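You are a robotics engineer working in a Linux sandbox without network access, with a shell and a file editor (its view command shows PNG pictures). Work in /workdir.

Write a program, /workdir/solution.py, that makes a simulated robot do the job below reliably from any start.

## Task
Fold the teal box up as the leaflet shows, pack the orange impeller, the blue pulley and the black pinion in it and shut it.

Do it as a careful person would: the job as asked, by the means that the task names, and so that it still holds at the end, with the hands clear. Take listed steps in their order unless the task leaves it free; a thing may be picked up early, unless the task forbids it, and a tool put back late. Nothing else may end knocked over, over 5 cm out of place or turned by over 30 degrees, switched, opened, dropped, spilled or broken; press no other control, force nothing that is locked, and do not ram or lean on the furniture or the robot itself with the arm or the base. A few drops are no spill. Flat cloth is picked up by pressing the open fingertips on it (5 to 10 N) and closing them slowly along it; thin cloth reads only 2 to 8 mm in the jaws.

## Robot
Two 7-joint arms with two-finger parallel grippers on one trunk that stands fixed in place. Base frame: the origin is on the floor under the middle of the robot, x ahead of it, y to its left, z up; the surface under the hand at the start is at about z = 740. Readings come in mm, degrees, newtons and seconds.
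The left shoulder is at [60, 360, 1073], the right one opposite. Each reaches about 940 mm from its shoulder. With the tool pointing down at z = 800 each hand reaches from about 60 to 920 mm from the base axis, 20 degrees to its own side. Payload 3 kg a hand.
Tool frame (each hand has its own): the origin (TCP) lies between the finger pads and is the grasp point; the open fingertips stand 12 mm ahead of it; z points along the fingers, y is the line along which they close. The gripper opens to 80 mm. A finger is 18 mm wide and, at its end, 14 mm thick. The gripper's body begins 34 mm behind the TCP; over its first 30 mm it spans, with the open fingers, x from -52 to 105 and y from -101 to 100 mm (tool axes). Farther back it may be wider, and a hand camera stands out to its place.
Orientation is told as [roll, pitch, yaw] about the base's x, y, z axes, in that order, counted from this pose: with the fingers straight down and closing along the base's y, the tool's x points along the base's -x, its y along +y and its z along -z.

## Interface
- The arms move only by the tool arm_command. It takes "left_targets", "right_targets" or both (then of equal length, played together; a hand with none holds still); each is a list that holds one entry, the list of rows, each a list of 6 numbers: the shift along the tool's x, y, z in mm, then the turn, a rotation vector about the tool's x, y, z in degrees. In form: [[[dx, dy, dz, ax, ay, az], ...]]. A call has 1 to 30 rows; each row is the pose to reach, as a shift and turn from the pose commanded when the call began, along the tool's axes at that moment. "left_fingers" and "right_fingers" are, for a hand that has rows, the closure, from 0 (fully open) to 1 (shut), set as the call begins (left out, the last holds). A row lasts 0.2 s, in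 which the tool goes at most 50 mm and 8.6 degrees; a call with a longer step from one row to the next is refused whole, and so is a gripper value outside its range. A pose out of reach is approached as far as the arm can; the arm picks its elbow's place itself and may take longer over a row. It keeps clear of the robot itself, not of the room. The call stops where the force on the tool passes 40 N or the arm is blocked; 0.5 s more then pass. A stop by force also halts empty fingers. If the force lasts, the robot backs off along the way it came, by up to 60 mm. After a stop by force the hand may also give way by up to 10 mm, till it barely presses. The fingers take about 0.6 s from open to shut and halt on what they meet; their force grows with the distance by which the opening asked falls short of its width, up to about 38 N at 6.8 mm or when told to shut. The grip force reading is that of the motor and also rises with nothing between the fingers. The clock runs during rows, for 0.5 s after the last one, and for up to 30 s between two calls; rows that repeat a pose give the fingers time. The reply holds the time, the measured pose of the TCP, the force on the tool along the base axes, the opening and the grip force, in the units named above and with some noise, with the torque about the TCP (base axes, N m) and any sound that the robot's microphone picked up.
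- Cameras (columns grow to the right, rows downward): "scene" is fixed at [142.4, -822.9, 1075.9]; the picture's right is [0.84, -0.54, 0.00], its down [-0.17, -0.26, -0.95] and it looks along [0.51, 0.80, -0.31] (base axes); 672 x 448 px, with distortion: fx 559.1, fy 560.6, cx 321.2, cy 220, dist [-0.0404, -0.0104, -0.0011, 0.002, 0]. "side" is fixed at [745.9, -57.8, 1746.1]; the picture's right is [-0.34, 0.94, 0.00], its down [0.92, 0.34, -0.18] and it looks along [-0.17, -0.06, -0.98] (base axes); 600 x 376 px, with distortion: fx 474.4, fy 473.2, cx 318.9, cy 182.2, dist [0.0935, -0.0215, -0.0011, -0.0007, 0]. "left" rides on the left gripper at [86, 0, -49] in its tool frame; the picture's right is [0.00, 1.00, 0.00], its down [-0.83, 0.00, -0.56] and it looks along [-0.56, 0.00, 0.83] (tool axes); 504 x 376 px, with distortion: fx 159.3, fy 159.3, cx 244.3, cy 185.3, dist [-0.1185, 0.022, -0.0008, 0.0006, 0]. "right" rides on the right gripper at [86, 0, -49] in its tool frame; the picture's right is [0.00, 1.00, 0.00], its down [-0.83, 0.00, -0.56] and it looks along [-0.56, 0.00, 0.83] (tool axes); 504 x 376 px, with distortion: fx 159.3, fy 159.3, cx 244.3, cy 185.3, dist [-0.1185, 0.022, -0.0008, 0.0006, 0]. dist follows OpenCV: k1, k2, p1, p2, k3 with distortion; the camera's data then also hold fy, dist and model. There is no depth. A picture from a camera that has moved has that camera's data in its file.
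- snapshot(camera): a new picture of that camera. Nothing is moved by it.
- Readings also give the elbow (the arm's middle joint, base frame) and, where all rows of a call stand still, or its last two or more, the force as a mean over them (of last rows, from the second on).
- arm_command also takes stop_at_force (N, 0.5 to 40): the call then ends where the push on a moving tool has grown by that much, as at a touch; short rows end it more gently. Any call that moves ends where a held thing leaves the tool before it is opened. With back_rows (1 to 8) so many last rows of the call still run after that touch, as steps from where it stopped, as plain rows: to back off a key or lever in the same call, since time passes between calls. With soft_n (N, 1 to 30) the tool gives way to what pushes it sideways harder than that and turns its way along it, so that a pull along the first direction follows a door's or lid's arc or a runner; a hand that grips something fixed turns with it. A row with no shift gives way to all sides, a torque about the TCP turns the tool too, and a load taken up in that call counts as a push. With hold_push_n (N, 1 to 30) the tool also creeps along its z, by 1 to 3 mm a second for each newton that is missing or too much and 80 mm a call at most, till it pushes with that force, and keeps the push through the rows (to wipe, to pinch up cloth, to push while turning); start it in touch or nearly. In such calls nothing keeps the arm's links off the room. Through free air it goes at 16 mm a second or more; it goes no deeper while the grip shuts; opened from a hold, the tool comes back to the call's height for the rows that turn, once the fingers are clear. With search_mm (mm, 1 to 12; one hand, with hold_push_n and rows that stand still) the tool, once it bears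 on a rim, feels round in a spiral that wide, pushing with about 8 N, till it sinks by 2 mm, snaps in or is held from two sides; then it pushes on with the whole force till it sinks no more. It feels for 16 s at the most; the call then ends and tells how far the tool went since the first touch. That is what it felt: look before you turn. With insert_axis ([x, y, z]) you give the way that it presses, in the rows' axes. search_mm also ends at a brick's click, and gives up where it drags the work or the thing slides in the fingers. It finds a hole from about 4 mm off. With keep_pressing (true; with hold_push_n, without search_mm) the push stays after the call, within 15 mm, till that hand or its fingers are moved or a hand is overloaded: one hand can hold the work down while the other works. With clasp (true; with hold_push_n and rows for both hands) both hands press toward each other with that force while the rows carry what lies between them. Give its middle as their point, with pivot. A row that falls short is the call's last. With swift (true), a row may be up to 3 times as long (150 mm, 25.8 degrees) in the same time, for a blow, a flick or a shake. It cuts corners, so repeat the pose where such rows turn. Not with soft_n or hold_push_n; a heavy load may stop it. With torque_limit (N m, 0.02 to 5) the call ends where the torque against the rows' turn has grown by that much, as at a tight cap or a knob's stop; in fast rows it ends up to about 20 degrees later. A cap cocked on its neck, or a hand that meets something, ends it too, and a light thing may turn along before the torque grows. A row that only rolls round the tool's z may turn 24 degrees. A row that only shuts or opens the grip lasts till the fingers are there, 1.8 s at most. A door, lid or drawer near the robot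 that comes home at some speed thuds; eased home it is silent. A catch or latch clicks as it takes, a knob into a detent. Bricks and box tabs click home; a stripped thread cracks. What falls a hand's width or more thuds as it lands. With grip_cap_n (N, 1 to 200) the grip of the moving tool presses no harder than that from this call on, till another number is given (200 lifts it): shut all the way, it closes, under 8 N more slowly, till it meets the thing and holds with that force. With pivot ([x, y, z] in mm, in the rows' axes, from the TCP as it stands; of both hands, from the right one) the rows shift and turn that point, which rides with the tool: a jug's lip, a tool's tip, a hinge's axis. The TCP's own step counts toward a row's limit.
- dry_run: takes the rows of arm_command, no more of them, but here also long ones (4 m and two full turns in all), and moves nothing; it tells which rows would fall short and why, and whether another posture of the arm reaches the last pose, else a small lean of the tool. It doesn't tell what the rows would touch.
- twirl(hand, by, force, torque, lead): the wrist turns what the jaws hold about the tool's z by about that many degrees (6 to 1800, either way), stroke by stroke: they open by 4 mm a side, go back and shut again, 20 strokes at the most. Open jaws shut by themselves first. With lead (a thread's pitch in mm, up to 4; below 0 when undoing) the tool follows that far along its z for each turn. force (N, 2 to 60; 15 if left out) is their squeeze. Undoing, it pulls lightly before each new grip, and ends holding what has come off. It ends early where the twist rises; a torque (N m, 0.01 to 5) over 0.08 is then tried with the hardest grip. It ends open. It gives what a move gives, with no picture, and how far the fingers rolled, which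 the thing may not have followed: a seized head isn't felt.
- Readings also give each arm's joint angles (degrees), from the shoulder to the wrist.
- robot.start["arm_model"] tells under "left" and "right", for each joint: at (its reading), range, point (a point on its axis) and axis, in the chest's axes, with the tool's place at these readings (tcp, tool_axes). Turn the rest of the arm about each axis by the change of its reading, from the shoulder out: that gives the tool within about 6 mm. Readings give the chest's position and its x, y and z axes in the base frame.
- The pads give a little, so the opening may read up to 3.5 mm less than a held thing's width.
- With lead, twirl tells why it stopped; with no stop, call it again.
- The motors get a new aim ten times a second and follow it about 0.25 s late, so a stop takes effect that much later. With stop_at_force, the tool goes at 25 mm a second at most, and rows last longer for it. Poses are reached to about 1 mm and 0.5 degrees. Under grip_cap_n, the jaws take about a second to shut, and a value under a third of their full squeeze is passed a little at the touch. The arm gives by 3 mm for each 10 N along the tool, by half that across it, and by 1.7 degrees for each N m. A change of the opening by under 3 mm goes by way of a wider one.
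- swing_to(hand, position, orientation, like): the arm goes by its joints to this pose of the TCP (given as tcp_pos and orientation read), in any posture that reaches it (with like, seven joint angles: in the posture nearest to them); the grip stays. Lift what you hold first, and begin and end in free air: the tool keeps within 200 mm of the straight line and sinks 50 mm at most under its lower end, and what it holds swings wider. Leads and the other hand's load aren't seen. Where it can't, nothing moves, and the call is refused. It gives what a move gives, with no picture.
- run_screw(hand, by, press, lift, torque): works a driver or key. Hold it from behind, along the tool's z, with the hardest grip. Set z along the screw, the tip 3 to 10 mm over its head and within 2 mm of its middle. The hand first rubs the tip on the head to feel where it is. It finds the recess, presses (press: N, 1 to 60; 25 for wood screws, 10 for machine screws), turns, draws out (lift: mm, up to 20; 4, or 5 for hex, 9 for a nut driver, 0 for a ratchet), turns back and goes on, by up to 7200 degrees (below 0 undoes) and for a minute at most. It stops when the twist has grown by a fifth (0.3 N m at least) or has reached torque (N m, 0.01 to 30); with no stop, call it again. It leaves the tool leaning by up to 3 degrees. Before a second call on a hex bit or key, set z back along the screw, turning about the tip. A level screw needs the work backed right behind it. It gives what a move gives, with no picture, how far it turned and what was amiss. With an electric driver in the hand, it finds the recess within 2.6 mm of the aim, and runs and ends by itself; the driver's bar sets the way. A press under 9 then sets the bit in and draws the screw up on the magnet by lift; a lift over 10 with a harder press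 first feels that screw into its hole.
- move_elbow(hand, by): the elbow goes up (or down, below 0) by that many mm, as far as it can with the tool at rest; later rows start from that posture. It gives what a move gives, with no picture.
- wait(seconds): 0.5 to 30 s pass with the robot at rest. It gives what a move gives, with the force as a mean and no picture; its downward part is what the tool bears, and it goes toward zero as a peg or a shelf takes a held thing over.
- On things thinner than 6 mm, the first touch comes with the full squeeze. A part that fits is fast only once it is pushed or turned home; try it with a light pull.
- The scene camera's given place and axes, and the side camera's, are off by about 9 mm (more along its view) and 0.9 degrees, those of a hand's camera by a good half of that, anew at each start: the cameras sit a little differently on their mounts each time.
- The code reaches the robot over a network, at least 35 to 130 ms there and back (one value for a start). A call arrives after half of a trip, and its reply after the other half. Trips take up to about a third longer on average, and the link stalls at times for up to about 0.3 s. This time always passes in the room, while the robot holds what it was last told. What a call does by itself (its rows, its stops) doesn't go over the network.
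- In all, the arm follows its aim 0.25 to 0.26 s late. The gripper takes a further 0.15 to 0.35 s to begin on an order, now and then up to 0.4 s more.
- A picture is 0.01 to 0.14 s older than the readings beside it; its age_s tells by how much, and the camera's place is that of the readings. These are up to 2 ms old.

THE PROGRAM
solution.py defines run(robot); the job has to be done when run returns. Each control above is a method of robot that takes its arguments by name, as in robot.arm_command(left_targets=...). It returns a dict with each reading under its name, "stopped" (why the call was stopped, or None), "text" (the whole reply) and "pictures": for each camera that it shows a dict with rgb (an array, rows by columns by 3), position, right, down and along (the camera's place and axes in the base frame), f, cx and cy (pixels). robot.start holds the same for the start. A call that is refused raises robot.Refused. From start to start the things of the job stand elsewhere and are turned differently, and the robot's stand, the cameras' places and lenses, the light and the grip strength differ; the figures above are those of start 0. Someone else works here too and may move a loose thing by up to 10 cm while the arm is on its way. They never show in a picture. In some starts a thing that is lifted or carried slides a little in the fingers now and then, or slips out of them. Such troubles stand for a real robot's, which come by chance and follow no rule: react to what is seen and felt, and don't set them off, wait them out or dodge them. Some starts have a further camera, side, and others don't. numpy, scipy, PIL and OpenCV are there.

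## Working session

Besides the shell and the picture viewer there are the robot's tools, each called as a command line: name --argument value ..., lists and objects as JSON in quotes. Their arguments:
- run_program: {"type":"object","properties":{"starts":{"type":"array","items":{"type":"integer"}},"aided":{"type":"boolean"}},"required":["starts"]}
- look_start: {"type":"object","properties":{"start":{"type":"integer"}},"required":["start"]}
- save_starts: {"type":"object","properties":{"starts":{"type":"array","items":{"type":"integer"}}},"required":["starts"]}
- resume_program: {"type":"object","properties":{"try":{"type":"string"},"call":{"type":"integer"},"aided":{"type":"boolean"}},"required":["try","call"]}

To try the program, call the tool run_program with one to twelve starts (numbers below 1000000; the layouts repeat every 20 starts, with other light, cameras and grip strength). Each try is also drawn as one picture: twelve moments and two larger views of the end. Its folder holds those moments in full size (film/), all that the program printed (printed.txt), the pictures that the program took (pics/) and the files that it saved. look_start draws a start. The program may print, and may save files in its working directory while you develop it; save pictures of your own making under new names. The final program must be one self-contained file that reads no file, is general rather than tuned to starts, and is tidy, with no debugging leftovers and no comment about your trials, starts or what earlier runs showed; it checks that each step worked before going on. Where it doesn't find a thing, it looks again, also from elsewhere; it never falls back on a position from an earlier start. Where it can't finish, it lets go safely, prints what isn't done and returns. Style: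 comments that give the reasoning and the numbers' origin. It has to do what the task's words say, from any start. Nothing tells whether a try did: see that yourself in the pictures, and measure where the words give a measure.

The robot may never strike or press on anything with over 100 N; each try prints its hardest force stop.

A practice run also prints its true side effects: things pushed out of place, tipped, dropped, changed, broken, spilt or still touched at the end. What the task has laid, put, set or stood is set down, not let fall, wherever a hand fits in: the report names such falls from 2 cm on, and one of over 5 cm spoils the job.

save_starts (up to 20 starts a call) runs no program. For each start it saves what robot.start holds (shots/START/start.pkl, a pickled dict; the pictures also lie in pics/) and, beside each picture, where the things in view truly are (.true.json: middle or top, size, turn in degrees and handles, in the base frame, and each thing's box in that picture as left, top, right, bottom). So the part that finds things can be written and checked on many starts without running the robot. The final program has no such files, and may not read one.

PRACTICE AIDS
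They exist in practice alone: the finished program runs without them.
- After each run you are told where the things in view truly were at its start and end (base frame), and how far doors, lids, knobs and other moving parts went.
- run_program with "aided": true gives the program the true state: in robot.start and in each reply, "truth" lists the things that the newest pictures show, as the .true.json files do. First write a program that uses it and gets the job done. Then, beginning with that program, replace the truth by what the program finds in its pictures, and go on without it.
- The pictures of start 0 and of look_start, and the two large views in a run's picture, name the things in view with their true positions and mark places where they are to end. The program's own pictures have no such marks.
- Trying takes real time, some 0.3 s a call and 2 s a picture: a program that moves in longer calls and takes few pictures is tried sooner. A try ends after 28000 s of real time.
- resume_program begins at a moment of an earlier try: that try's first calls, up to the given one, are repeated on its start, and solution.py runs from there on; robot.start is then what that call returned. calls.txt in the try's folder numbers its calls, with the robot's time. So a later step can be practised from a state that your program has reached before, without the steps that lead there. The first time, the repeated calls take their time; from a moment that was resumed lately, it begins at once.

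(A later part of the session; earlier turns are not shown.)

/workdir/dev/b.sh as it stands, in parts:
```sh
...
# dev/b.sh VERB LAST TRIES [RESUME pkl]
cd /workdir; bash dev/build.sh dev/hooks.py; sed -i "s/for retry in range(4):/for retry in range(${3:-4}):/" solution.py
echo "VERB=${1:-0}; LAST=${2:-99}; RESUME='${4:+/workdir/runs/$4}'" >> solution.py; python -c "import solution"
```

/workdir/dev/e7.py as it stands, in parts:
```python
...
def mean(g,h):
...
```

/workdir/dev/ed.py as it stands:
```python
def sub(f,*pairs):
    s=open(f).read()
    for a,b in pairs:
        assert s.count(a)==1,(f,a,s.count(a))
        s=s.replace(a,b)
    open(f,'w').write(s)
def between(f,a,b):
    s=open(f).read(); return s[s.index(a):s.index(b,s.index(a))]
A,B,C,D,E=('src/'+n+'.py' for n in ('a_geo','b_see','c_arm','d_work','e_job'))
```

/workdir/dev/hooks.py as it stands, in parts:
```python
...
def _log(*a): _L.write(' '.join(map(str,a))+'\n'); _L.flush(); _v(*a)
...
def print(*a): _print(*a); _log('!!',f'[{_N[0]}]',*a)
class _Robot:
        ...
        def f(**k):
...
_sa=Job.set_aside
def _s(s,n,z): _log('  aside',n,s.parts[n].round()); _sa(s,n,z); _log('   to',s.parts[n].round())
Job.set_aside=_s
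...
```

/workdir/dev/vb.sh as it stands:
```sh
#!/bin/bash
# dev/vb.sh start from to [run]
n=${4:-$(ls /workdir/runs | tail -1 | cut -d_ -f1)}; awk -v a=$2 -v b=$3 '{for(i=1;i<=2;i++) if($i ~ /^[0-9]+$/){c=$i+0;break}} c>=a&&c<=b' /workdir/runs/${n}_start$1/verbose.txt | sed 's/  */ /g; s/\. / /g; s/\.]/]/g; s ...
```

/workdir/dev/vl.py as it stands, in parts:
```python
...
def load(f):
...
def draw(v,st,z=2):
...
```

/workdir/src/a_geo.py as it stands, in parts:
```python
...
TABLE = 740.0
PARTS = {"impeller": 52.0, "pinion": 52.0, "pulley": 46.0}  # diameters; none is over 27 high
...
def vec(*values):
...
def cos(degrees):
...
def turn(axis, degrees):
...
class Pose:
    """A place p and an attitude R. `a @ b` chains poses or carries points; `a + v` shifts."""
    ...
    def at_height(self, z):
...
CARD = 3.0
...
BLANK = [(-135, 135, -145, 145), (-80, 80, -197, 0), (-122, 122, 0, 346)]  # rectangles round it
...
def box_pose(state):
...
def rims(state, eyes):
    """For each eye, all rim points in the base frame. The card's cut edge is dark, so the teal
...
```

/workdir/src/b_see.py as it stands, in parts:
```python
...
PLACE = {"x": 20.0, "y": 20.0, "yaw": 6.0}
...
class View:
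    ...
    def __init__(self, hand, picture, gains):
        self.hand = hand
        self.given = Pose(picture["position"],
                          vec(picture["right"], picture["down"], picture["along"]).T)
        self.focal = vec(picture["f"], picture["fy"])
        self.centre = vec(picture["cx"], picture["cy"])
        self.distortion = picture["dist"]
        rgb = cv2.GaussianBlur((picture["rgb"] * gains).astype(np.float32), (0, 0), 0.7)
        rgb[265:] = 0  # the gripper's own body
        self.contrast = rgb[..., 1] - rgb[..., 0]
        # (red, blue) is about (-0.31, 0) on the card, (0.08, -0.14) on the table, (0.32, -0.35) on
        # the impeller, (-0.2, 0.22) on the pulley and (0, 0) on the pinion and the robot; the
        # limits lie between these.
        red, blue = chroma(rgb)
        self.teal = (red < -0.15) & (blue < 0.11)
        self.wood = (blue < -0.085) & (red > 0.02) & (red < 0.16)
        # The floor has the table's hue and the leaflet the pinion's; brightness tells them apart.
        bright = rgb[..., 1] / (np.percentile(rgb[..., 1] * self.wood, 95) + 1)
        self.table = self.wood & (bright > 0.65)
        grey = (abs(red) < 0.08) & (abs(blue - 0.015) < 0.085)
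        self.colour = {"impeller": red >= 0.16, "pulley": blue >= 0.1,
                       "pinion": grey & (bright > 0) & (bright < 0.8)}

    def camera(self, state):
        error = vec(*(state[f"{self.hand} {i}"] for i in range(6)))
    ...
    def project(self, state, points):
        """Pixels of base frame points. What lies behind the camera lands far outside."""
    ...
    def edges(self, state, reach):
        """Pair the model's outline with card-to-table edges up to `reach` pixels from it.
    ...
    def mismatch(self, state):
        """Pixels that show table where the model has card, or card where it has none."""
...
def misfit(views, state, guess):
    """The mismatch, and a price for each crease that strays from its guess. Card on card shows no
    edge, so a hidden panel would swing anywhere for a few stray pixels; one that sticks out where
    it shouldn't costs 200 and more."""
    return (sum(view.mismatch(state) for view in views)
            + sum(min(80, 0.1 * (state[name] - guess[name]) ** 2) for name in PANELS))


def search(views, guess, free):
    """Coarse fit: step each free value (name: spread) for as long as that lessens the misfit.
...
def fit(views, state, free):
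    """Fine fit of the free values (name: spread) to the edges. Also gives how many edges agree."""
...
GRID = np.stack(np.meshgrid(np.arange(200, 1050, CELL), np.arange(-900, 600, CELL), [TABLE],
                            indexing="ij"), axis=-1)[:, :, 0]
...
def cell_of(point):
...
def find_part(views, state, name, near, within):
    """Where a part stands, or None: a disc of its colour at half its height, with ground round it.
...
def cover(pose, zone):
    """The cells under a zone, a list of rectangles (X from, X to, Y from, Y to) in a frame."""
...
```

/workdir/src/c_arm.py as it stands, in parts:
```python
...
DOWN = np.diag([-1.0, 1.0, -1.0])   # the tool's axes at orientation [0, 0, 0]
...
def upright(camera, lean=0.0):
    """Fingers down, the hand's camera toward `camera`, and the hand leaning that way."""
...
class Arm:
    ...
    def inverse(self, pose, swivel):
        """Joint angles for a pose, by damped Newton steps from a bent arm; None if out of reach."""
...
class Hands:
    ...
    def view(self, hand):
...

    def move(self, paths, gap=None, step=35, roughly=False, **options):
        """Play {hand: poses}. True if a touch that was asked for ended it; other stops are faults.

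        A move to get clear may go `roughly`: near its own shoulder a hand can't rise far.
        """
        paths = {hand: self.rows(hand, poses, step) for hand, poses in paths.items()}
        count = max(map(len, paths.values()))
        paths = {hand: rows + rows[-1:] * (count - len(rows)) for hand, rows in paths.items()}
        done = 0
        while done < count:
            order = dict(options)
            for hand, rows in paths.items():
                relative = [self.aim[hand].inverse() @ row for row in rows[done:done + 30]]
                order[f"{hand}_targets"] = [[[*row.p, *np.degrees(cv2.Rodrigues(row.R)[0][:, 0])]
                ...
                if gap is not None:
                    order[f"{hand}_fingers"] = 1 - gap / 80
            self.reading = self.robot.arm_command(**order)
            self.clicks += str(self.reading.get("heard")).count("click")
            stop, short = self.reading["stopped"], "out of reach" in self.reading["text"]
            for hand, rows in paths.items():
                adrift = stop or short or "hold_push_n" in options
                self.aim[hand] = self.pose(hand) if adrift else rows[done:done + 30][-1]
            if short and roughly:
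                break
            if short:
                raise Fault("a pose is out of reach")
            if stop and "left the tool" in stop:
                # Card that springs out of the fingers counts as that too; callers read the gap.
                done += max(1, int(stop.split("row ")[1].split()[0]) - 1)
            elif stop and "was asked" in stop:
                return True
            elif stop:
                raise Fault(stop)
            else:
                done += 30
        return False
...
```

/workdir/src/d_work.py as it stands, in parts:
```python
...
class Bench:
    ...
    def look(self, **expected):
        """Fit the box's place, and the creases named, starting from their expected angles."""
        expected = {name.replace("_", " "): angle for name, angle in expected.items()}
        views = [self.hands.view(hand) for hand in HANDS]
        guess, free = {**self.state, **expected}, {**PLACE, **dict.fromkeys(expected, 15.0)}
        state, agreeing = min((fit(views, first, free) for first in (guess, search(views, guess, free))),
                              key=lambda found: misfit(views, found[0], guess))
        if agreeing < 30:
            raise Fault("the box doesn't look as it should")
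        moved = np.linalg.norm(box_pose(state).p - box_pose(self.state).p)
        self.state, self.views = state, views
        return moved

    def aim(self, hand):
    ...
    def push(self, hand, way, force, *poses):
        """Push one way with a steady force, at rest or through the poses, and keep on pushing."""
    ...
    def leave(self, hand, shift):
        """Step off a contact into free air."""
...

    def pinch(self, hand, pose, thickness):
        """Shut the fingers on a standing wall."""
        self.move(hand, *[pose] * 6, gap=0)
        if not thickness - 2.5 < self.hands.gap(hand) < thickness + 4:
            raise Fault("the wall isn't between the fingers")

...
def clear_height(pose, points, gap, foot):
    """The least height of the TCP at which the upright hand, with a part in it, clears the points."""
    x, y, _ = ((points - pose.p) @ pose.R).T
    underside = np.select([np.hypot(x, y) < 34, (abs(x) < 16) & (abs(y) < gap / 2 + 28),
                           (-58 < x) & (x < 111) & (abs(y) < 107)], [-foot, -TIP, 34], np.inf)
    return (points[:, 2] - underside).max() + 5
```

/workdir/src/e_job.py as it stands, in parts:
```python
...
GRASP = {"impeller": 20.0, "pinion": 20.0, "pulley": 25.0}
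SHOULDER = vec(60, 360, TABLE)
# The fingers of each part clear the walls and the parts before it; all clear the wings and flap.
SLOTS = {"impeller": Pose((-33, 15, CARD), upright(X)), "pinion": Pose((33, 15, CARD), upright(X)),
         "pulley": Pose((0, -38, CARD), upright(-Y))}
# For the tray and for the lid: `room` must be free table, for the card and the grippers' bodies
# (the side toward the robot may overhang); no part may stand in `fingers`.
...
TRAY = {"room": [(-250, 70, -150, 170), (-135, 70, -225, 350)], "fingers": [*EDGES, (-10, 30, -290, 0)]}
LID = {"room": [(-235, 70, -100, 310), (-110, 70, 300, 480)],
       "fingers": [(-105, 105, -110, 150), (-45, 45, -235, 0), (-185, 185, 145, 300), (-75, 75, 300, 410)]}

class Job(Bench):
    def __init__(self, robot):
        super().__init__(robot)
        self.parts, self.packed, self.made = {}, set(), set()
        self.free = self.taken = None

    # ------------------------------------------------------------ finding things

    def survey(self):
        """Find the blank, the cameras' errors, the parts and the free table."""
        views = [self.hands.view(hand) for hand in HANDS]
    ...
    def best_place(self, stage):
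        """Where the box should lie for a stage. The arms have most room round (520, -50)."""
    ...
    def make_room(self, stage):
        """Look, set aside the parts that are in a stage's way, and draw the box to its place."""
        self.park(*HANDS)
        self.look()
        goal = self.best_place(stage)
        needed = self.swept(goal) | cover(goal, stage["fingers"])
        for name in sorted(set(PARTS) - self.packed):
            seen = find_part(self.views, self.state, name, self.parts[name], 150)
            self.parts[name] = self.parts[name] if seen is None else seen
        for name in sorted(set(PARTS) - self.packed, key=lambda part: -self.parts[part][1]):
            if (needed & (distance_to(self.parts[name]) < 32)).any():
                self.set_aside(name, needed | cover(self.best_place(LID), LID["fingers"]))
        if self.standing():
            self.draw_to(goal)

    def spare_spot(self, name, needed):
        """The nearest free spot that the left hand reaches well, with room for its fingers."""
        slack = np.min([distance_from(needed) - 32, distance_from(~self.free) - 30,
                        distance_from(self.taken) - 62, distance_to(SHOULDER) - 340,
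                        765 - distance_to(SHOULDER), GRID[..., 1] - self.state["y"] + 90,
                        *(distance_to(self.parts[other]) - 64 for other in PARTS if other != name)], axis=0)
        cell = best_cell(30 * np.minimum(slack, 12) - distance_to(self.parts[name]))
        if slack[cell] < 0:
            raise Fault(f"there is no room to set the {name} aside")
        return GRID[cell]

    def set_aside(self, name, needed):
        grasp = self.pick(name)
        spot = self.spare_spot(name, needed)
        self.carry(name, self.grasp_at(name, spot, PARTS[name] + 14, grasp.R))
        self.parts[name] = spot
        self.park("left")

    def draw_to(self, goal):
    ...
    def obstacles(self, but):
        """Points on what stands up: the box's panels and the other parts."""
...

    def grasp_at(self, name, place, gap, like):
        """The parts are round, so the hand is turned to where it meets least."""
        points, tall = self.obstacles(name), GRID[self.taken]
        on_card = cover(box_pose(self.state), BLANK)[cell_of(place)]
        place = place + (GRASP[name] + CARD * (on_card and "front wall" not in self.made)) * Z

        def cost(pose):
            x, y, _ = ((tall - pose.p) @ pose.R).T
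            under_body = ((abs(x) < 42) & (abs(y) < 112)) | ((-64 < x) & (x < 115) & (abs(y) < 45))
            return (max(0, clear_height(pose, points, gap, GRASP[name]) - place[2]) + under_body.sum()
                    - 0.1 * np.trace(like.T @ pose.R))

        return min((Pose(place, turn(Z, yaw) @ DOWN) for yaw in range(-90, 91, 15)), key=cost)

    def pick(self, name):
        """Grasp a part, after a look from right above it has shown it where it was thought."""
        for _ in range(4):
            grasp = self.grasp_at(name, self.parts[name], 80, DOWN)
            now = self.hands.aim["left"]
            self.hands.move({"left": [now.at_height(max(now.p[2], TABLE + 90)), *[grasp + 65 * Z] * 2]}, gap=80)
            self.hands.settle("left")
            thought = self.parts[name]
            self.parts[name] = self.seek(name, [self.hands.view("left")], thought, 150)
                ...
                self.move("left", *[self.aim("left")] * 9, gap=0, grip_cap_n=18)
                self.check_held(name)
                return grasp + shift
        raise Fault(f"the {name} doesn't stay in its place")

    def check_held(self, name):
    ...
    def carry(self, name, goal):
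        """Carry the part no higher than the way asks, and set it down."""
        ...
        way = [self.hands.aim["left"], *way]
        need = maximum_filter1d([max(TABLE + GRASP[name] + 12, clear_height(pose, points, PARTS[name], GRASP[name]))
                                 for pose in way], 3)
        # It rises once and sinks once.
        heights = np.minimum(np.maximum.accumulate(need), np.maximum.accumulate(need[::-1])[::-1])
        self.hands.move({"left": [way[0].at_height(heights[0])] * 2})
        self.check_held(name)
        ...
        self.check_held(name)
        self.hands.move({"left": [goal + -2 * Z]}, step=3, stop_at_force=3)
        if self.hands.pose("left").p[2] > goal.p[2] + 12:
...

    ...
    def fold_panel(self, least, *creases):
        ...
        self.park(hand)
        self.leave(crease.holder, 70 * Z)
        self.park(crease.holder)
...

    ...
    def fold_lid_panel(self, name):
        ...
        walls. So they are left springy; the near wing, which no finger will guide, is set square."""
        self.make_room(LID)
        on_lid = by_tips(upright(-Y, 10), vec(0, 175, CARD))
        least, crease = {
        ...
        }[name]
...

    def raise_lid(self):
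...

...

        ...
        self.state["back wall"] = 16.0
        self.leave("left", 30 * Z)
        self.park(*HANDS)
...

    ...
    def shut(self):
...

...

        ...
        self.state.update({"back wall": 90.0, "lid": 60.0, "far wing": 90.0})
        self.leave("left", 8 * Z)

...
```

View /workdir/runs/066_start121/film.png

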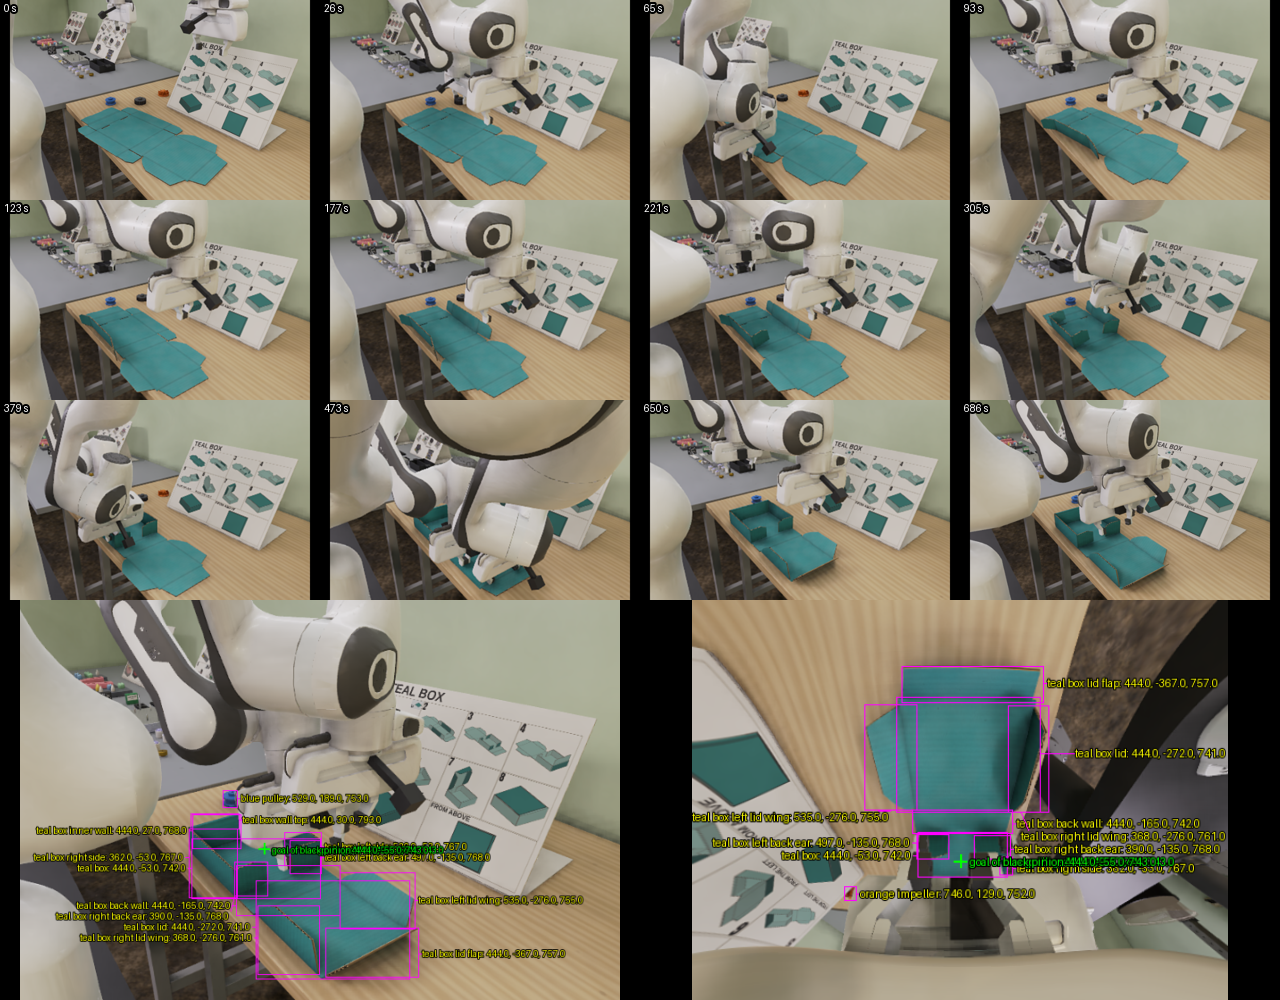

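```bash
cd /workdir; python dev/t10.py 066_start117 107; bash dev/vb.sh 111 462 490 066 | cut -c1-120; echo;  bash dev/vb.sh 103 26 31 066 | cut -c1-120; bash dev/vb.sh 103 499 522 066 | cut -c1-120
```

```text
 463 l 1 [-155 -236.5 84.5] F [0 0 1] g 80.0 
 464 l 13 S [-154.4 -236.2 21.2] F [0 0 0] g 80.0 
 465 l 9 G [-154.5 -236.7 21.1] F [-1 0 0] g 50.8 
 466 l 2 [-154.7 -235.9 32.9] F [-1 0 1] g 50.8 
 STOP 467 stopped in row 16 (left hand): the held thing left the tool; the commanded pose is now the measured one
 467 l 25 [-52.8 -98.9 79.5] F [0 0 0] g 10.5 touch 
 468 l 10 [31.9 12.1 51.5] F [0 1 1] g 0.1 
!! [468] Trying to pack the pinion: the pinion isn't in the hand
 469 l 6 G [31.8 12.8 51.7] F [1 0 -1] g 19.9 
 470 l 3 [31.6 13.1 112.4] F [0 0 0] g 19.9 
 471 r 6 G [-14.3 259.4 169.8] F [0 -1 -1] g 50.1 
 472 l 1 [31.2 12.6 139.9] F [-1 -1 0] g 19.9 
 473 l 11 [10.5 -198.9 168.4] F [0 0 1] g 19.9 
 look 475 520,-61,177 mv0 err 0,0,0 n 283 fw~90 wt~80 iw~99 bw~15 lid~-3 flap~79 ns~87 nw~92 nfe~87 nbe~93 fs~87 fw~45 f
 476 l 1 [10.1 -200.4 169.9] F [0 1 -1] g 19.9 
 look 478 520,-61,177 mv0 err 0,0,0 n 278 | 
 479 l 17 [33.6 15.7 85.7] F [0 0 1] g 80.3 
 481 l 7 [-117.7 45.8 85.4] F [0 0 0] g 80.3 
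 483 l 12 [-221.3 -63.2 83.9] F [0 0 0] g 80.3 
 485 l 14 [-76.7 -55.6 250.8] F [0 0 -1] g 80.3 
 487 l 14 [-91.5 -149 85.8] F [-1 0 0] g 80.3 
 489 l 1 [-88.3 -143 85.7] F [0 0 0] g 80.3 
 490 l 14 S [-87.8 -143.5 19.3] F [0 1 -1] g 80.3 

 27 l 1 [85.5 -338.8 82.9] F [1 -1 0] g 80.0 
 28 l 13 S [84.8 -338.8 21.1] F [0 0 1] g 80.0 
 29 l 9 G [84.8 -338.8 21 ] F [1 1 -1] g 47.2 
 STOP 30 stopped in row 2 (left hand): the held thing left the tool; the commanded pose is now the measured one
 30 l 2 [85.9 -339.3 33.3] F [0 1 0] g 22.3 touch 
 31 l 1 [85.5 -338.4 33.3] F [0 -1 3] g 16.4 
!! [31] Trying to fold a side: the impeller isn't in the hand
 500 l 1 [-34.5 -287.9 89.6] F [1 0 -1] g 80.1 
 501 l 13 S [-34.8 -286.8 24.6] F [0 0 1] g 80.1 
 502 l 9 G [-34.7 -286.8 24.7] F [0 0 1] g 43.9 
 503 l 2 [-34.6 -287.6 36.9] F [-1 0 0] g 43.9 
 STOP 504 stopped in row 13 (left hand): the held thing left the tool; the commanded pose is now the measured one
 504 l 20 [-13.5 -137.7 41.8] F [1 0 0] g 19.2 touch 
 505 l 8 [-0.4 -39.3 84.4] F [1 0 0] g 0.6 
!! [505] Trying to pack the pulley: the pulley isn't in the hand
 506 l 6 G [-0.4 -39.5 84.3] F [0 0 1] g 20.7 
 507 l 3 [-1.6 -39.6 144 ] F [0 1 0] g 20.7 
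 508 r 6 G [-3.1 260.2 170.3] F [0 0 0] g 49.2 
 509 l 5 [1.2 -196 170.5] F [1 0 1] g 20.7 
 look 511 485,-57,179 mv0 err 1,1,0 n 283 fw~91 wt~80 iw~99 bw~16 lid~-2 flap~78 ns~88 nw~92 nfe~88 nbe~92 fs~88 fw~46 f
 512 l 1 [2.7 -201.2 169.6] F [1 0 -1] g 20.7 
 look 514 485,-57,179 mv0 err 1,1,0 n 291 | 
 515 l 8 [1.2 -41.3 89.2] F [1 1 0] g 79.9 
 517 l 16 [-0.3 -37.8 250.5] F [0 0 0] g 79.9 
 519 l 10 [-15.9 -187.1 89.2] F [0 0 0] g 79.9 
 521 l 1 [-18.1 -184.8 89.7] F [0 1 0] g 79.9 
 522 l 13 S [-18.7 -186.1 25 ] F [0 -1 0] g 79.9 Traceback (most recent call last):
  File "/workdir/dev/t10.py", line 23, in <module>
    relook(sys.argv[1],int(sys.argv[2]),{a.split('=')[0].replace('_',' '):float(a.split('=')[1]) for a in sys.argv[3:]})
    ~~~~~~^^^^^^^^^^^^^^^^^^^^^^^^^^^^^^^^^^^^^^^^^^^^^^^^^^^^^^^^^^^^^^^^^^^^^^^^^^^^^^^^^^^^^^^^^^^^^^^^^^^^^^^^^^^^^^
  File "/workdir/dev/t10.py", line 9, in relook
    S=pickle.load(open(f'runs/{run}/looks.pkl','rb')); i=[k for k,s in enumerate(S) if s[0]==call][0]
                                                         ~~~~~~~~~~~~~~~~~~~~~~~~~~~~~~~~~~~~~~~~~^^^
IndexError: list index out of range
```

View /workdir/dev/v/a.png

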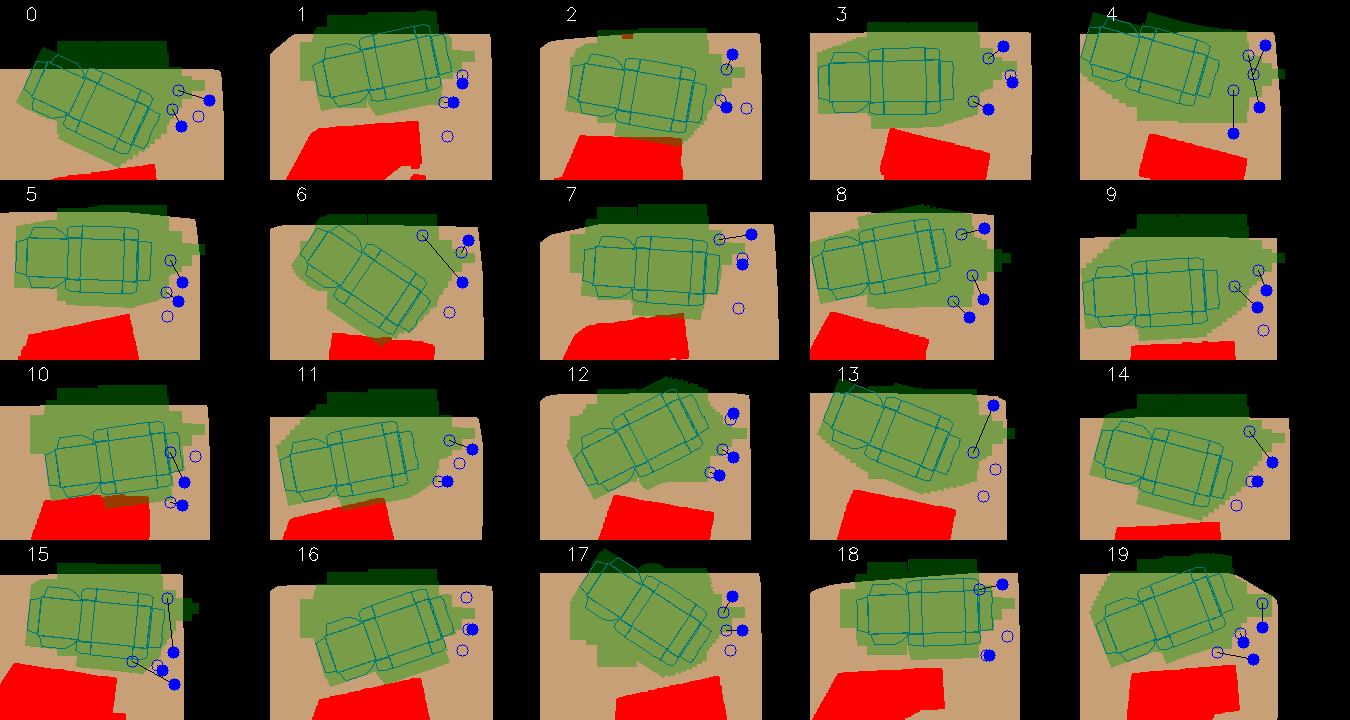

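```bash
cd /workdir; cat dev/t10.py dev/vl.py; ls runs/066_start111/pics | awk -F_ '$1>=478 && $1<=490' | tr '\n' ' '; ls runs/066_start117/pics | head -40 | tr '\n' ' '
```

```text
# offline re-look: python dev/t10.py run call k=v ... (draws dev/v/a.png)
exec(open('dev/vl.py').read())
import pickle
def tn(n): return 'teal box '+n.replace('near','right').replace('far','left').replace('t wing','t lid wing').replace('flap','lid flap')
def pair(run,call):
    C=[int(l.split()[0]) for l in open(f'runs/{run}/calls.txt') if 'snapshot' in l]; F=sorted(f for f in glob.glob(f'runs/{run}/pics/*.png') if '/000_' not in f); k=C.index(call)
    return [load(F[k-1]),load(F[k])]
def relook(run,call,exp,off=None,show=True):
    S=pickle.load(open(f'runs/{run}/looks.pkl','rb')); i=[k for k,s in enumerate(S) if s[0]==call][0]
    st=dict(S[i][1]); T=S[i][2]
    for n in PANELS:
        if tn(n) in T: st[n]=T[tn(n)]['now']
    st.update({k:S[max(i-1,0)][1][k] for k in PLACE})
    if off is not None: st['x']+=off[0]; st['y']+=off[1]; st['yaw']+=off[2]
    V=pair(run,call)
    guess={**st,**exp}; free={**PLACE,**dict.fromkeys(exp,15.)}; t=time.time()
    s,n=min((fit(V,f,free) for f in (guess,search(V,guess,free))),key=lambda f:misfit(V,f[0],guess))
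    b=T['teal box']; d=box_pose(s).inverse()@vec(*b['centre'])
    print(run,call,'err',d[:2],'%.1f'%((s['yaw']-b['yaw']+180)%360-180),'n',n,'mis',misfit(V,s,s),{k:(round(s[k]),T.get(tn(k),{}).get('now')) for k in exp},'%.1fs'%(time.time()-t))
    if show: cv2.imwrite('dev/v/a.png',np.hstack([draw(v,s)[:540] for v in V]))
    return s
if __name__=='__main__' and len(sys.argv)>2:
    relook(sys.argv[1],int(sys.argv[2]),{a.split('=')[0].replace('_',' '):float(a.split('=')[1]) for a in sys.argv[3:]})
import sys,time,json,glob; sys.path.insert(0,'dev')
exec(open('src/a_geo.py').read()); exec(open('src/b_see.py').read())
from tr import *
np.set_printoptions(suppress=True,precision=1,linewidth=200)
def load(f):
    p=json.load(open(f[:-4]+'.json')); p['rgb']=cv2.imread(f)[:,:,::-1].copy(); h='left' if 'left' in f else 'right'; v=View(h,p,colour_gains({'rgb':cv2.imread(f[:f.rindex('/')]+f'/000_{h}.png')[:,:,::-1]})); v.rgb=p['rgb']; v.f=f; return v
def views(d): return [load(f) for f in sorted(glob.glob(d+'/pics/*left.png')+glob.glob(d+'/pics/*right.png'))]
def draw(v,st,z=2):
    im=cv2.resize(v.rgb[:,:,::-1],None,fx=z,fy=z,interpolation=cv2.INTER_CUBIC)
    px=(v.outline(st)+.5)*z-.5
    for r in np.split(px,RIM_ENDS): cv2.polylines(im,[np.round(r*16).astype(np.int32)],True,(0,0,255),1,cv2.LINE_AA,4)
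    return im
488_left.json 488_left.png 489_right.json 489_right.png 000_left.json 000_left.png 000_right.json 000_right.png 000_scene.json 000_scene.png 000_side.json 000_side.png 001_left.json 001_left.png 002_right.json 002_right.png 004_left.json 004_left.png 005_right.json 005_right.png 008_left.json 008_left.png 009_right.json 009_right.png 013_left.json 013_left.png 014_right.json 014_right.png 016_left.json 016_left.png 032_left.json 032_left.png 053_left.json 053_left.png 054_right.json 054_right.png 062_left.json 062_left.png 063_right.json 063_right.png 073_left.json 073_left.png 074_right.json 074_right.png 
```

```bash
cd /workdir; cat > dev/t14.py <<'E'
# python dev/t14.py run part call... : colour masks of single pictures
exec(open('dev/vl.py').read())
import pickle
run,part=sys.argv[1:3]
C=[int(l.split()[0]) for l in open(f'runs/{run}/calls.txt') if 'snapshot' in l]; F=sorted(f for f in glob.glob(f'runs/{run}/pics/*.png') if '/000_' not in f)
S=pickle.load(open(f'runs/{run}/looks.pkl','rb')); ims=[]
for c in map(int,sys.argv[3:]):
    v=load(F[C.index(c)]); st=[s for s in S if s[0]<=c][-1][1]; im=v.rgb[:270,:,::-1].copy(); m=im.copy()
    if part in PARTS:
        m[v.colour[part][:270]]=(255,0,255); p=find_part([v],st,part,v.given.p,400); print(c,p)
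        if p is not None: cv2.circle(im,tuple(map(int,v.project(st,p+11*Z))),12,(0,0,255))
    else: m=draw(v,st,1)[:270]; print(c,len(v.edges(st,3)[0]),v.mismatch(st))
    ims.append(np.vstack([im,m]))
cv2.imwrite('dev/v/a.png',np.hstack(ims))
E
python dev/t14.py 066_start111 pinion 480 482 484; cp dev/v/a.png dev/v/b.png; python dev/t14.py 066_start117 box 106 107
```

```text
480 [ 634.2 -111.5  740. ]
482 [620.7 101.5 740. ]
484 [613.4  77.6 740. ]
106 75 7389
107 18 15524
```

View /workdir/dev/v/b.png

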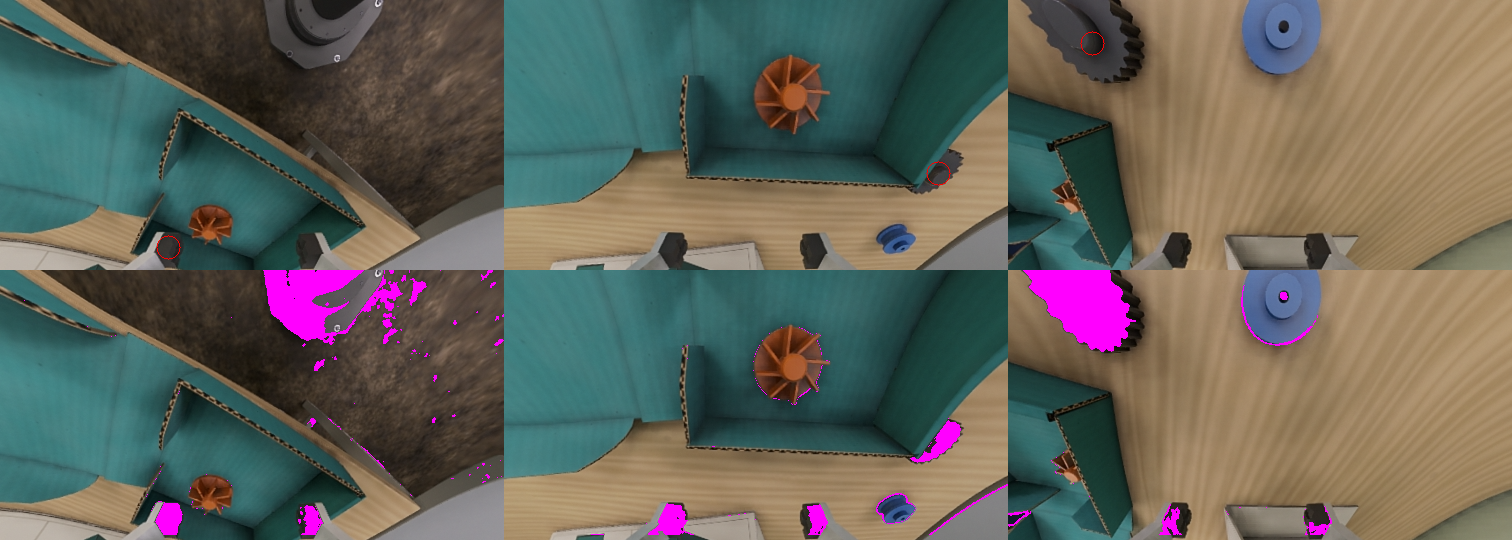

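View /workdir/dev/v/a.png

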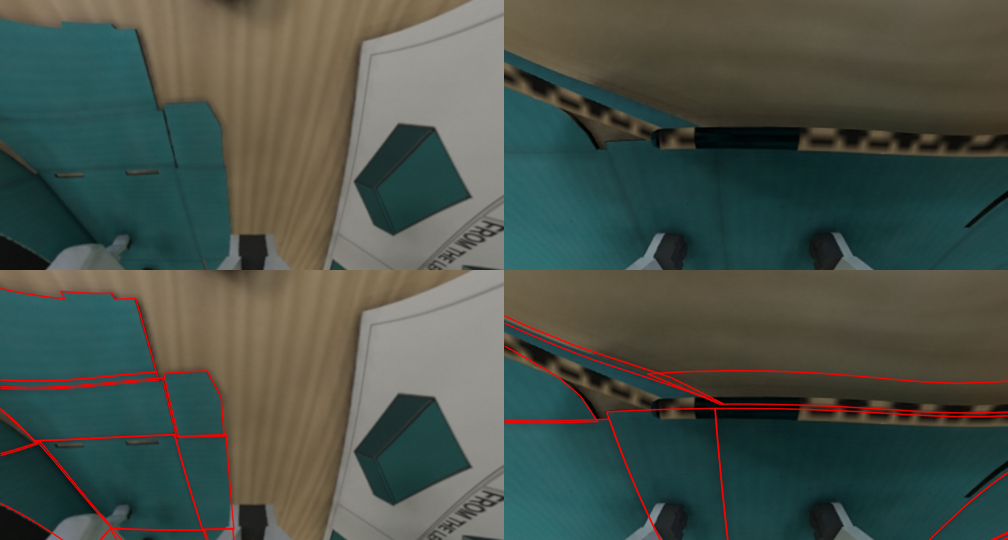

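```bash
cd /workdir; cat > dev/t15.py <<'E'
exec(open('dev/vl.py').read())
import pickle
from multiprocessing import Pool
def one(run):
    C=[int(l.split()[0]) for l in open(f'runs/{run}/calls.txt') if 'snapshot' in l]; F=sorted(f for f in glob.glob(f'runs/{run}/pics/*.png') if '/000_' not in f)
    S=pickle.load(open(f'runs/{run}/looks.pkl','rb')); out=[]; steps=[(int(l.split('call ')[1].split()[0]),l.split()[0]) for l in open(f'runs/{run}/log.txt') if l.startswith('#')]
    for c,st,T in S:
        k=C.index(c); V=[load(F[k-1]),load(F[k])]; R=rims(st,[Z])[0]; d=[np.linalg.norm(R-v.given.p,axis=1).min() for v in V]
        b=T['teal box']
        if min(d)>70 or b['at']<c-1: continue
        res=[]
        for W in (V,[V[int(np.argmax(d))]]):
            g={**st,'x':b['centre'][0]+3,'y':b['centre'][1]-3,'yaw':b['yaw']%360+1}
            s,n=min((fit(W,f,PLACE) for f in (g,search(W,g,PLACE))),key=lambda f:misfit(W,f[0],g))
            e=box_pose(s).inverse()@vec(*b['centre']); res+=[np.hypot(*e[:2]),abs((s['yaw']-b['yaw']+180)%360-180),n]
        out.append(([s for s in steps if s[0]<=c][-1][1],round(min(d),-1),*res))
    return out
if __name__=='__main__':
    O=sum(Pool(4).map(one,[f'066_start{s}' for s in (103,105,107,111,112,116,117,118)]),[])
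    for key in sorted({o[:2] for o in O}):
        A=np.array([o[2:] for o in O if o[:2]==key]); print(key,len(A),'both: err %.1f max %.1f yaw %.1f nmin %d | one: err %.1f max %.1f yaw %.1f nmin %d'%(A[:,0].mean(),A[:,0].max(),A[:,1].max(),A[:,2].min(),A[:,3].mean(),A[:,3].max(),A[:,4].max(),A[:,5].min()))
E
nproc; time OMP_NUM_THREADS=1 python dev/t15.py | sed 's/np.float64//'
```

```text
2multiprocessing.pool.RemoteTraceback: 
"""
Traceback (most recent call last):
  File "/workdir/dev/t15.py", line 8, in one
    k=C.index(c); V=[load(F[k-1]),load(F[k])]; R=rims(st,[Z])[0]; d=[np.linalg.norm(R-v.given.p,axis=1).min() for v in V]
ValueError: 490 is not in list
"""

The above exception was the direct cause of the following exception:

Traceback (most recent call last):
  File "/workdir/dev/t15.py", line 19, in <module>
    O=sum(Pool(4).map(one,[f'066_start{s}' for s in (103,105,107,111,112,116,117,118)]),[])
          ~~~~~~~~~~~^^^^^^^^^^^^^^^^^^^^^^^^^^^^^^^^^^^^^^^^^^^^^^^^^^^^^^^^^^^^^^^^^^
ValueError: 490 is not in list

real	1m18.210s
user	2m30.250s
sys	0m0.682s
```

```bash
cd /workdir; sed -i "s/^        k=C.index(c); V=/        if c not in C or 'right' not in F[C.index(c)]: break\n        k=C.index(c); V=/; s/Pool(4)/Pool(2)/" dev/t15.py; time OMP_NUM_THREADS=1 python dev/t15.py | sed 's/np.float64//'; grep -il refus runs/066_*/calls.txt; grep -i refus runs/066_*/calls.txt | cut -c1-200 | head
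```

```text
('#1', (70.0)) 8 both: err 1.5 max 2.5 yaw 0.6 nmin 59 | one: err 1.5 max 2.3 yaw 0.6 nmin 39
('#10', (20.0)) 17 both: err 1.1 max 2.2 yaw 1.0 nmin 61 | one: err 2.3 max 9.2 yaw 0.6 nmin 30
('#15', (70.0)) 2 both: err 1.4 max 1.5 yaw 0.3 nmin 109 | one: err 1.1 max 1.3 yaw 0.4 nmin 39
('#2', (20.0)) 6 both: err 0.9 max 1.5 yaw 0.6 nmin 85 | one: err 1.0 max 1.9 yaw 0.4 nmin 41
('#2', (30.0)) 10 both: err 1.1 max 1.9 yaw 0.9 nmin 72 | one: err 1.1 max 2.8 yaw 1.2 nmin 38
('#2', (40.0)) 1 both: err 0.3 max 0.3 yaw 0.4 nmin 138 | one: err 0.4 max 0.4 yaw 0.3 nmin 121
('#2', (50.0)) 7 both: err 0.9 max 1.5 yaw 0.4 nmin 158 | one: err 1.1 max 1.9 yaw 0.4 nmin 138
('#3', (30.0)) 8 both: err 0.8 max 1.4 yaw 0.8 nmin 152 | one: err 1.5 max 3.6 yaw 0.6 nmin 105
('#4', (20.0)) 8 both: err 0.8 max 1.7 yaw 0.4 nmin 79 | one: err 1.4 max 2.7 yaw 0.9 nmin 63
('#4', (70.0)) 5 both: err 0.8 max 1.0 yaw 0.4 nmin 200 | one: err 1.7 max 2.4 yaw 0.6 nmin 79
('#5', (60.0)) 8 both: err 1.0 max 1.4 yaw 0.6 nmin 175 | one: err 1.1 max 1.7 yaw 0.6 nmin 145
('#6', (60.0)) 8 both: err 1.0 max 2.2 yaw 0.4 nmin 149 | one: err 0.8 max 1.8 yaw 0.3 nmin 134
('#7', (60.0)) 16 both: err 0.9 max 2.1 yaw 1.1 nmin 103 | one: err 8.9 max 126.4 yaw 1.0 nmin 24
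('#8', (30.0)) 3 both: err 1.9 max 3.1 yaw 0.4 nmin 129 | one: err 0.6 max 0.9 yaw 0.6 nmin 129
('#8', (70.0)) 14 both: err 1.6 max 2.5 yaw 0.6 nmin 85 | one: err 1.0 max 1.8 yaw 0.7 nmin 35
('#9', (20.0)) 17 both: err 1.3 max 3.9 yaw 0.6 nmin 52 | one: err 1.3 max 4.2 yaw 0.6 nmin 38
real	1m7.724s
user	2m5.125s
sys	0m0.445s
```

```bash
cd /workdir; python - <<'E'
exec(open('dev/ed.py').read())
sub(B,('''        self.distortion = picture["dist"]
''','''        self.distortion = picture["dist"]
        self.weight = 1.0
'''),('''                       "pinion": grey & (bright > 0) & (bright < 0.8)}
''','''                       "pinion": grey & (bright > 0) & (bright < 0.8)}
        self.colour["pinion"][int(self.centre[1]) + 36:] = False  # the finger pads are as dark
'''),('''sum(view.mismatch(state) for view in views)''','''sum(view.weight * view.mismatch(state) for view in views)'''))
sub(C,('''step=35, roughly=False, **options):''','''step=35, roughly=False, carrying=False, **options):'''),
('''        A move to get clear may go `roughly`: near its own shoulder a hand can't rise far.
''','''        A move to get clear may go `roughly`: near its own shoulder a hand can't rise far.
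        When `carrying`, the move ends where the load is lost.
'''),('''            if short and roughly:
                break
''','''            lost = stop and "left the tool" in stop
            if short and roughly or lost and carrying:
                break
'''),('''            if stop and "left the tool" in stop:
''','''            if lost:
'''))
sub(D,('''        state, agreeing = min((fit(views''','''        for view in views:
            # Right beside the card, a millimetre's error would cost more pixels than all the rest.
            view.weight = min(1, np.linalg.norm(rims(guess, [Z])[0] - view.given.p, axis=1).min() / 80) ** 2
        state, agreeing = min((fit(views'''),
('''    def pinch(self''','''    def release(self, hand, height):
        """End a hold. The push is eased first, as a quick start adds a sideways jerk to it."""
        self.push(hand, -Z, 5)
        self.leave(hand, height * Z)

    def pinch(self'''),
(between(D,'''    """The least height of the TCP at which''','''    underside ='''),'''    """The least height of the TCP at which the hand, with a part in it, clears the points."""
    x, y, z = ((points - pose.p) @ pose.R).T
'''),('''    return (points[:, 2] - underside).max() + 5''','''    return pose.p[2] - (z + underside).min()'''))
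sub(E,(between(E,'''LID = {"room"''','''

class Job'''),'''LID = {"room": [(-185, 70, -100, 310), (-110, 70, 300, 480)],
       "fingers": [(-105, 105, -110, 150), (-45, 45, -235, 0), (-185, 185, 145, 300), (-75, 75, 300, 410)]}
WINGS = {**LID, "room": [*LID["room"], (-235, 0, -100, 310)]}
'''),('''# For the tray and for the lid: `room` must''','''# For each stage: `room` must'''),
('''                self.set_aside(name, needed | cover(self.best_place(LID), LID["fingers"]))
''','''                self.set_aside(name, self.pick(name), needed)
'''),
('''        """The nearest free spot that the left hand reaches well, with room for its fingers."""
''','''        """The nearest spot that stays free, where the left hand reaches well and its fingers fit."""
        for stage in (WINGS, LID):
            needed = needed | cover(self.best_place(stage), stage["fingers"])
'''),
(between(E,'''    def set_aside(''','''        self.parts[name] = spot'''),'''    def set_aside(self, name, grasp, needed):
        """Carry the part in the hand to a spare spot; turned only about the upright, it stays level."""
        spot = self.spare_spot(name, needed)
        self.carry(name, self.grasp_at(name, spot, PARTS[name] + 14, [grasp.R]))
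'''),('''        self.parts[name] = spot
''',''),
(between(E,'''    def grasp_at(''','''    def pick('''),'''    def grasp_at(self, name, place, gap, attitudes):
        """The parts are round, so the hand is turned to where it meets least. Of the attitudes it
        takes the first, unless another is needed to reach."""
        points, tall = self.obstacles(name), GRID[self.taken]
        on_card = cover(box_pose(self.state), BLANK)[cell_of(place)]
        place = place + (GRASP[name] + CARD * (on_card and "front wall" not in self.made)) * Z

        def cost(pose):
            x, y, _ = ((tall - pose.p) @ pose.R).T
            under_body = ((abs(x) < 42) & (abs(y) < 112)) | ((-64 < x) & (x < 115) & (abs(y) < 45))
            stretch = np.linalg.norm((pose @ (-WRIST * Z) - SHOULDER)[:2]) - REACH
            return (max(0, clear_height(pose, points, gap, GRASP[name]) + 5 - place[2]) + under_body.sum()
                    + 10 * max(0, stretch) - 0.1 * np.trace(attitudes[0].T @ pose.R))

        turned = [[Pose(place, turn(Z, yaw) @ R) for yaw in range(-180, 180, 15)] for R in attitudes]
        return min(((cost(pose) + 10 * rank, pose) for rank, poses in enumerate(turned) for pose in poses
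                    if pose.R[0, 0] < 0.1), key=lambda rated: rated[0])[1]

'''),('''self.grasp_at(name, self.parts[name], 80, DOWN)''','''self.grasp_at(name, self.parts[name], 80, [upright(-X, lean) for lean in (0, 8, 15)])'''),
('''SHOULDER = vec(60, 360, TABLE)
''','''# The left wrist, 317 mm behind the TCP, gets 800 mm from its shoulder as seen from above.
SHOULDER, WRIST, REACH = vec(60, 360, TABLE), 317.0, 780.0
'''),
(between(E,'''        need = maximum_filter1d''','''        # It rises once'''),'''        # The margin of 12 mm is for a part that has slid down in the fingers.
        need = 12 + maximum_filter1d([max(TABLE + GRASP[name], clear_height(pose, points, PARTS[name], GRASP[name]))
                                      for pose in way], 3)
'''),
(between(E,'''        self.hands.move({"left": [way[0].at_height''','''        self.check_held(name)
        self.hands.move({"left": [goal + -2'''),'''        self.hands.move({"left": [way[0].at_height(heights[0])] * 2}, carrying=True)
        self.check_held(name)
        self.hands.move({"left": [pose.at_height(z) for pose, z in zip(way, heights)]}, step=20, carrying=True)
        self.parts[name] = self.hands.aim["left"].at_height(TABLE).p
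'''),('''[goal + -2 * Z]}, step=3, stop_at_force=3)''','''[goal + -2 * Z]}, step=3, stop_at_force=3, carrying=True)
        self.check_held(name)'''),
('''        self.leave(crease.holder, 70 * Z)''','''        self.release(crease.holder, 70)'''),
('''        self.leave("left", 30 * Z)''','''        self.release("left", 30)'''),
('''        self.leave("left", 8 * Z)''','''        self.release("left", 10)'''),
('''        self.make_room(LID)
        on_lid''','''        self.make_room(LID if name == "flap" else WINGS)
        on_lid'''),
('''        self.pick(name)
        self.carry(name, box_pose''','''        grasp = self.pick(name)
        if grasp.R[2, 2] > -cos(4):
            # A leaning hand doesn't fit into the box, so a far part is fetched nearer first.
            self.set_aside(name, grasp, cover(box_pose(self.state), LID["fingers"]))
            self.pick(name)
        self.carry(name, box_pose'''))
sub('dev/hooks.py',("def _s(s,n,z): _log('  aside',n,s.parts[n].round()); _sa(s,n,z)","def _s(s,n,g,z): _log('  aside',n,s.parts[n].round(),'lean %.0f'%np.degrees(np.arccos(min(1,-g.R[2,2])))); _sa(s,n,g,z)"))
E
grep -n "leave(\"left\", 8\|release(" src/e_job.py; bash dev/vb.sh 105 498 520 066 | cut -c1-150
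```

```text
263:        self.release(crease.holder, 70)
424:        self.release("left", 30)
478:        self.release("left", 10)
 498 l 9 HKI [0.1 -88.2 68.5] F [3 -1 24] g 79.8 
 look 500 490,-55,180 mv1 err -0,0,0 n 198 | 
 501 r 12 [-80.1 301.4 56 ] F [0 0 0] g 75.9 
 502 r 19 [-81.3 34.7 171.7] F [0 1 1] g 76.0 lid=24 
 503 r 12 [-54.4 31.4 170.7] F [-4 1 1] g 76.5 fw=92 
 504 r 17 [-51.7 -22.6 115.6] F [-4 0 0] g 76.5 lid=58 
 505 r 6 [-58.2 -4.1 122.5] F [1 0 0] g 76.0 lid=60 fw=87 
 506 l 2 [-1.1 -88.6 68.9] F [-1 0 6] g 79.8 
 507 l 1 [-0 -119.7 74.3] F [1 0 1] g 0.3 
 508 r 5 [-59.4 4.8 96.2] F [1 0 0] g 76.1 bw=90 lid=70 
 look 510 490,-56,180 mv1 err -0,-1,-0 n 122 lid~72 | 
 511 l 9 [1.2 -87 74.5] F [-1 -1 0] g 0.3 flap=106 GAP 39 sw 6 -3
 512 r 3 [-59.1 1.7 85.4] F [-1 1 5] g 75.8 lid=78 flap=110 GAP 34 sw 6 -3
 513 l 2 [1.3 -139 78.8] F [0 0 0] g 0.3 flap=96 
 514 r 7 [-58.8 -9.9 64.9] F [1 2 4] g 76.0 lid=92 flap=89 
 515 r 3 [-58.5 -10.9 123.8] F [0 -1 -1] g 75.9 
 516 l 1 [1.3 -139.2 96.7] F [-1 0 1] g 0.3 
 517 l 9 [1.4 -200.3 167.8] F [0 0 0] g 0.3 
 518 l 13 [-0.6 -29.6 151 ] F [0 0 1] g 0.3 
 look 520 492,-47,180 mv9 err 2,1,-1 n 297 bw~89 lid~98 flap~90 nw~90 fw~90 | 
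end 520 810.1
```

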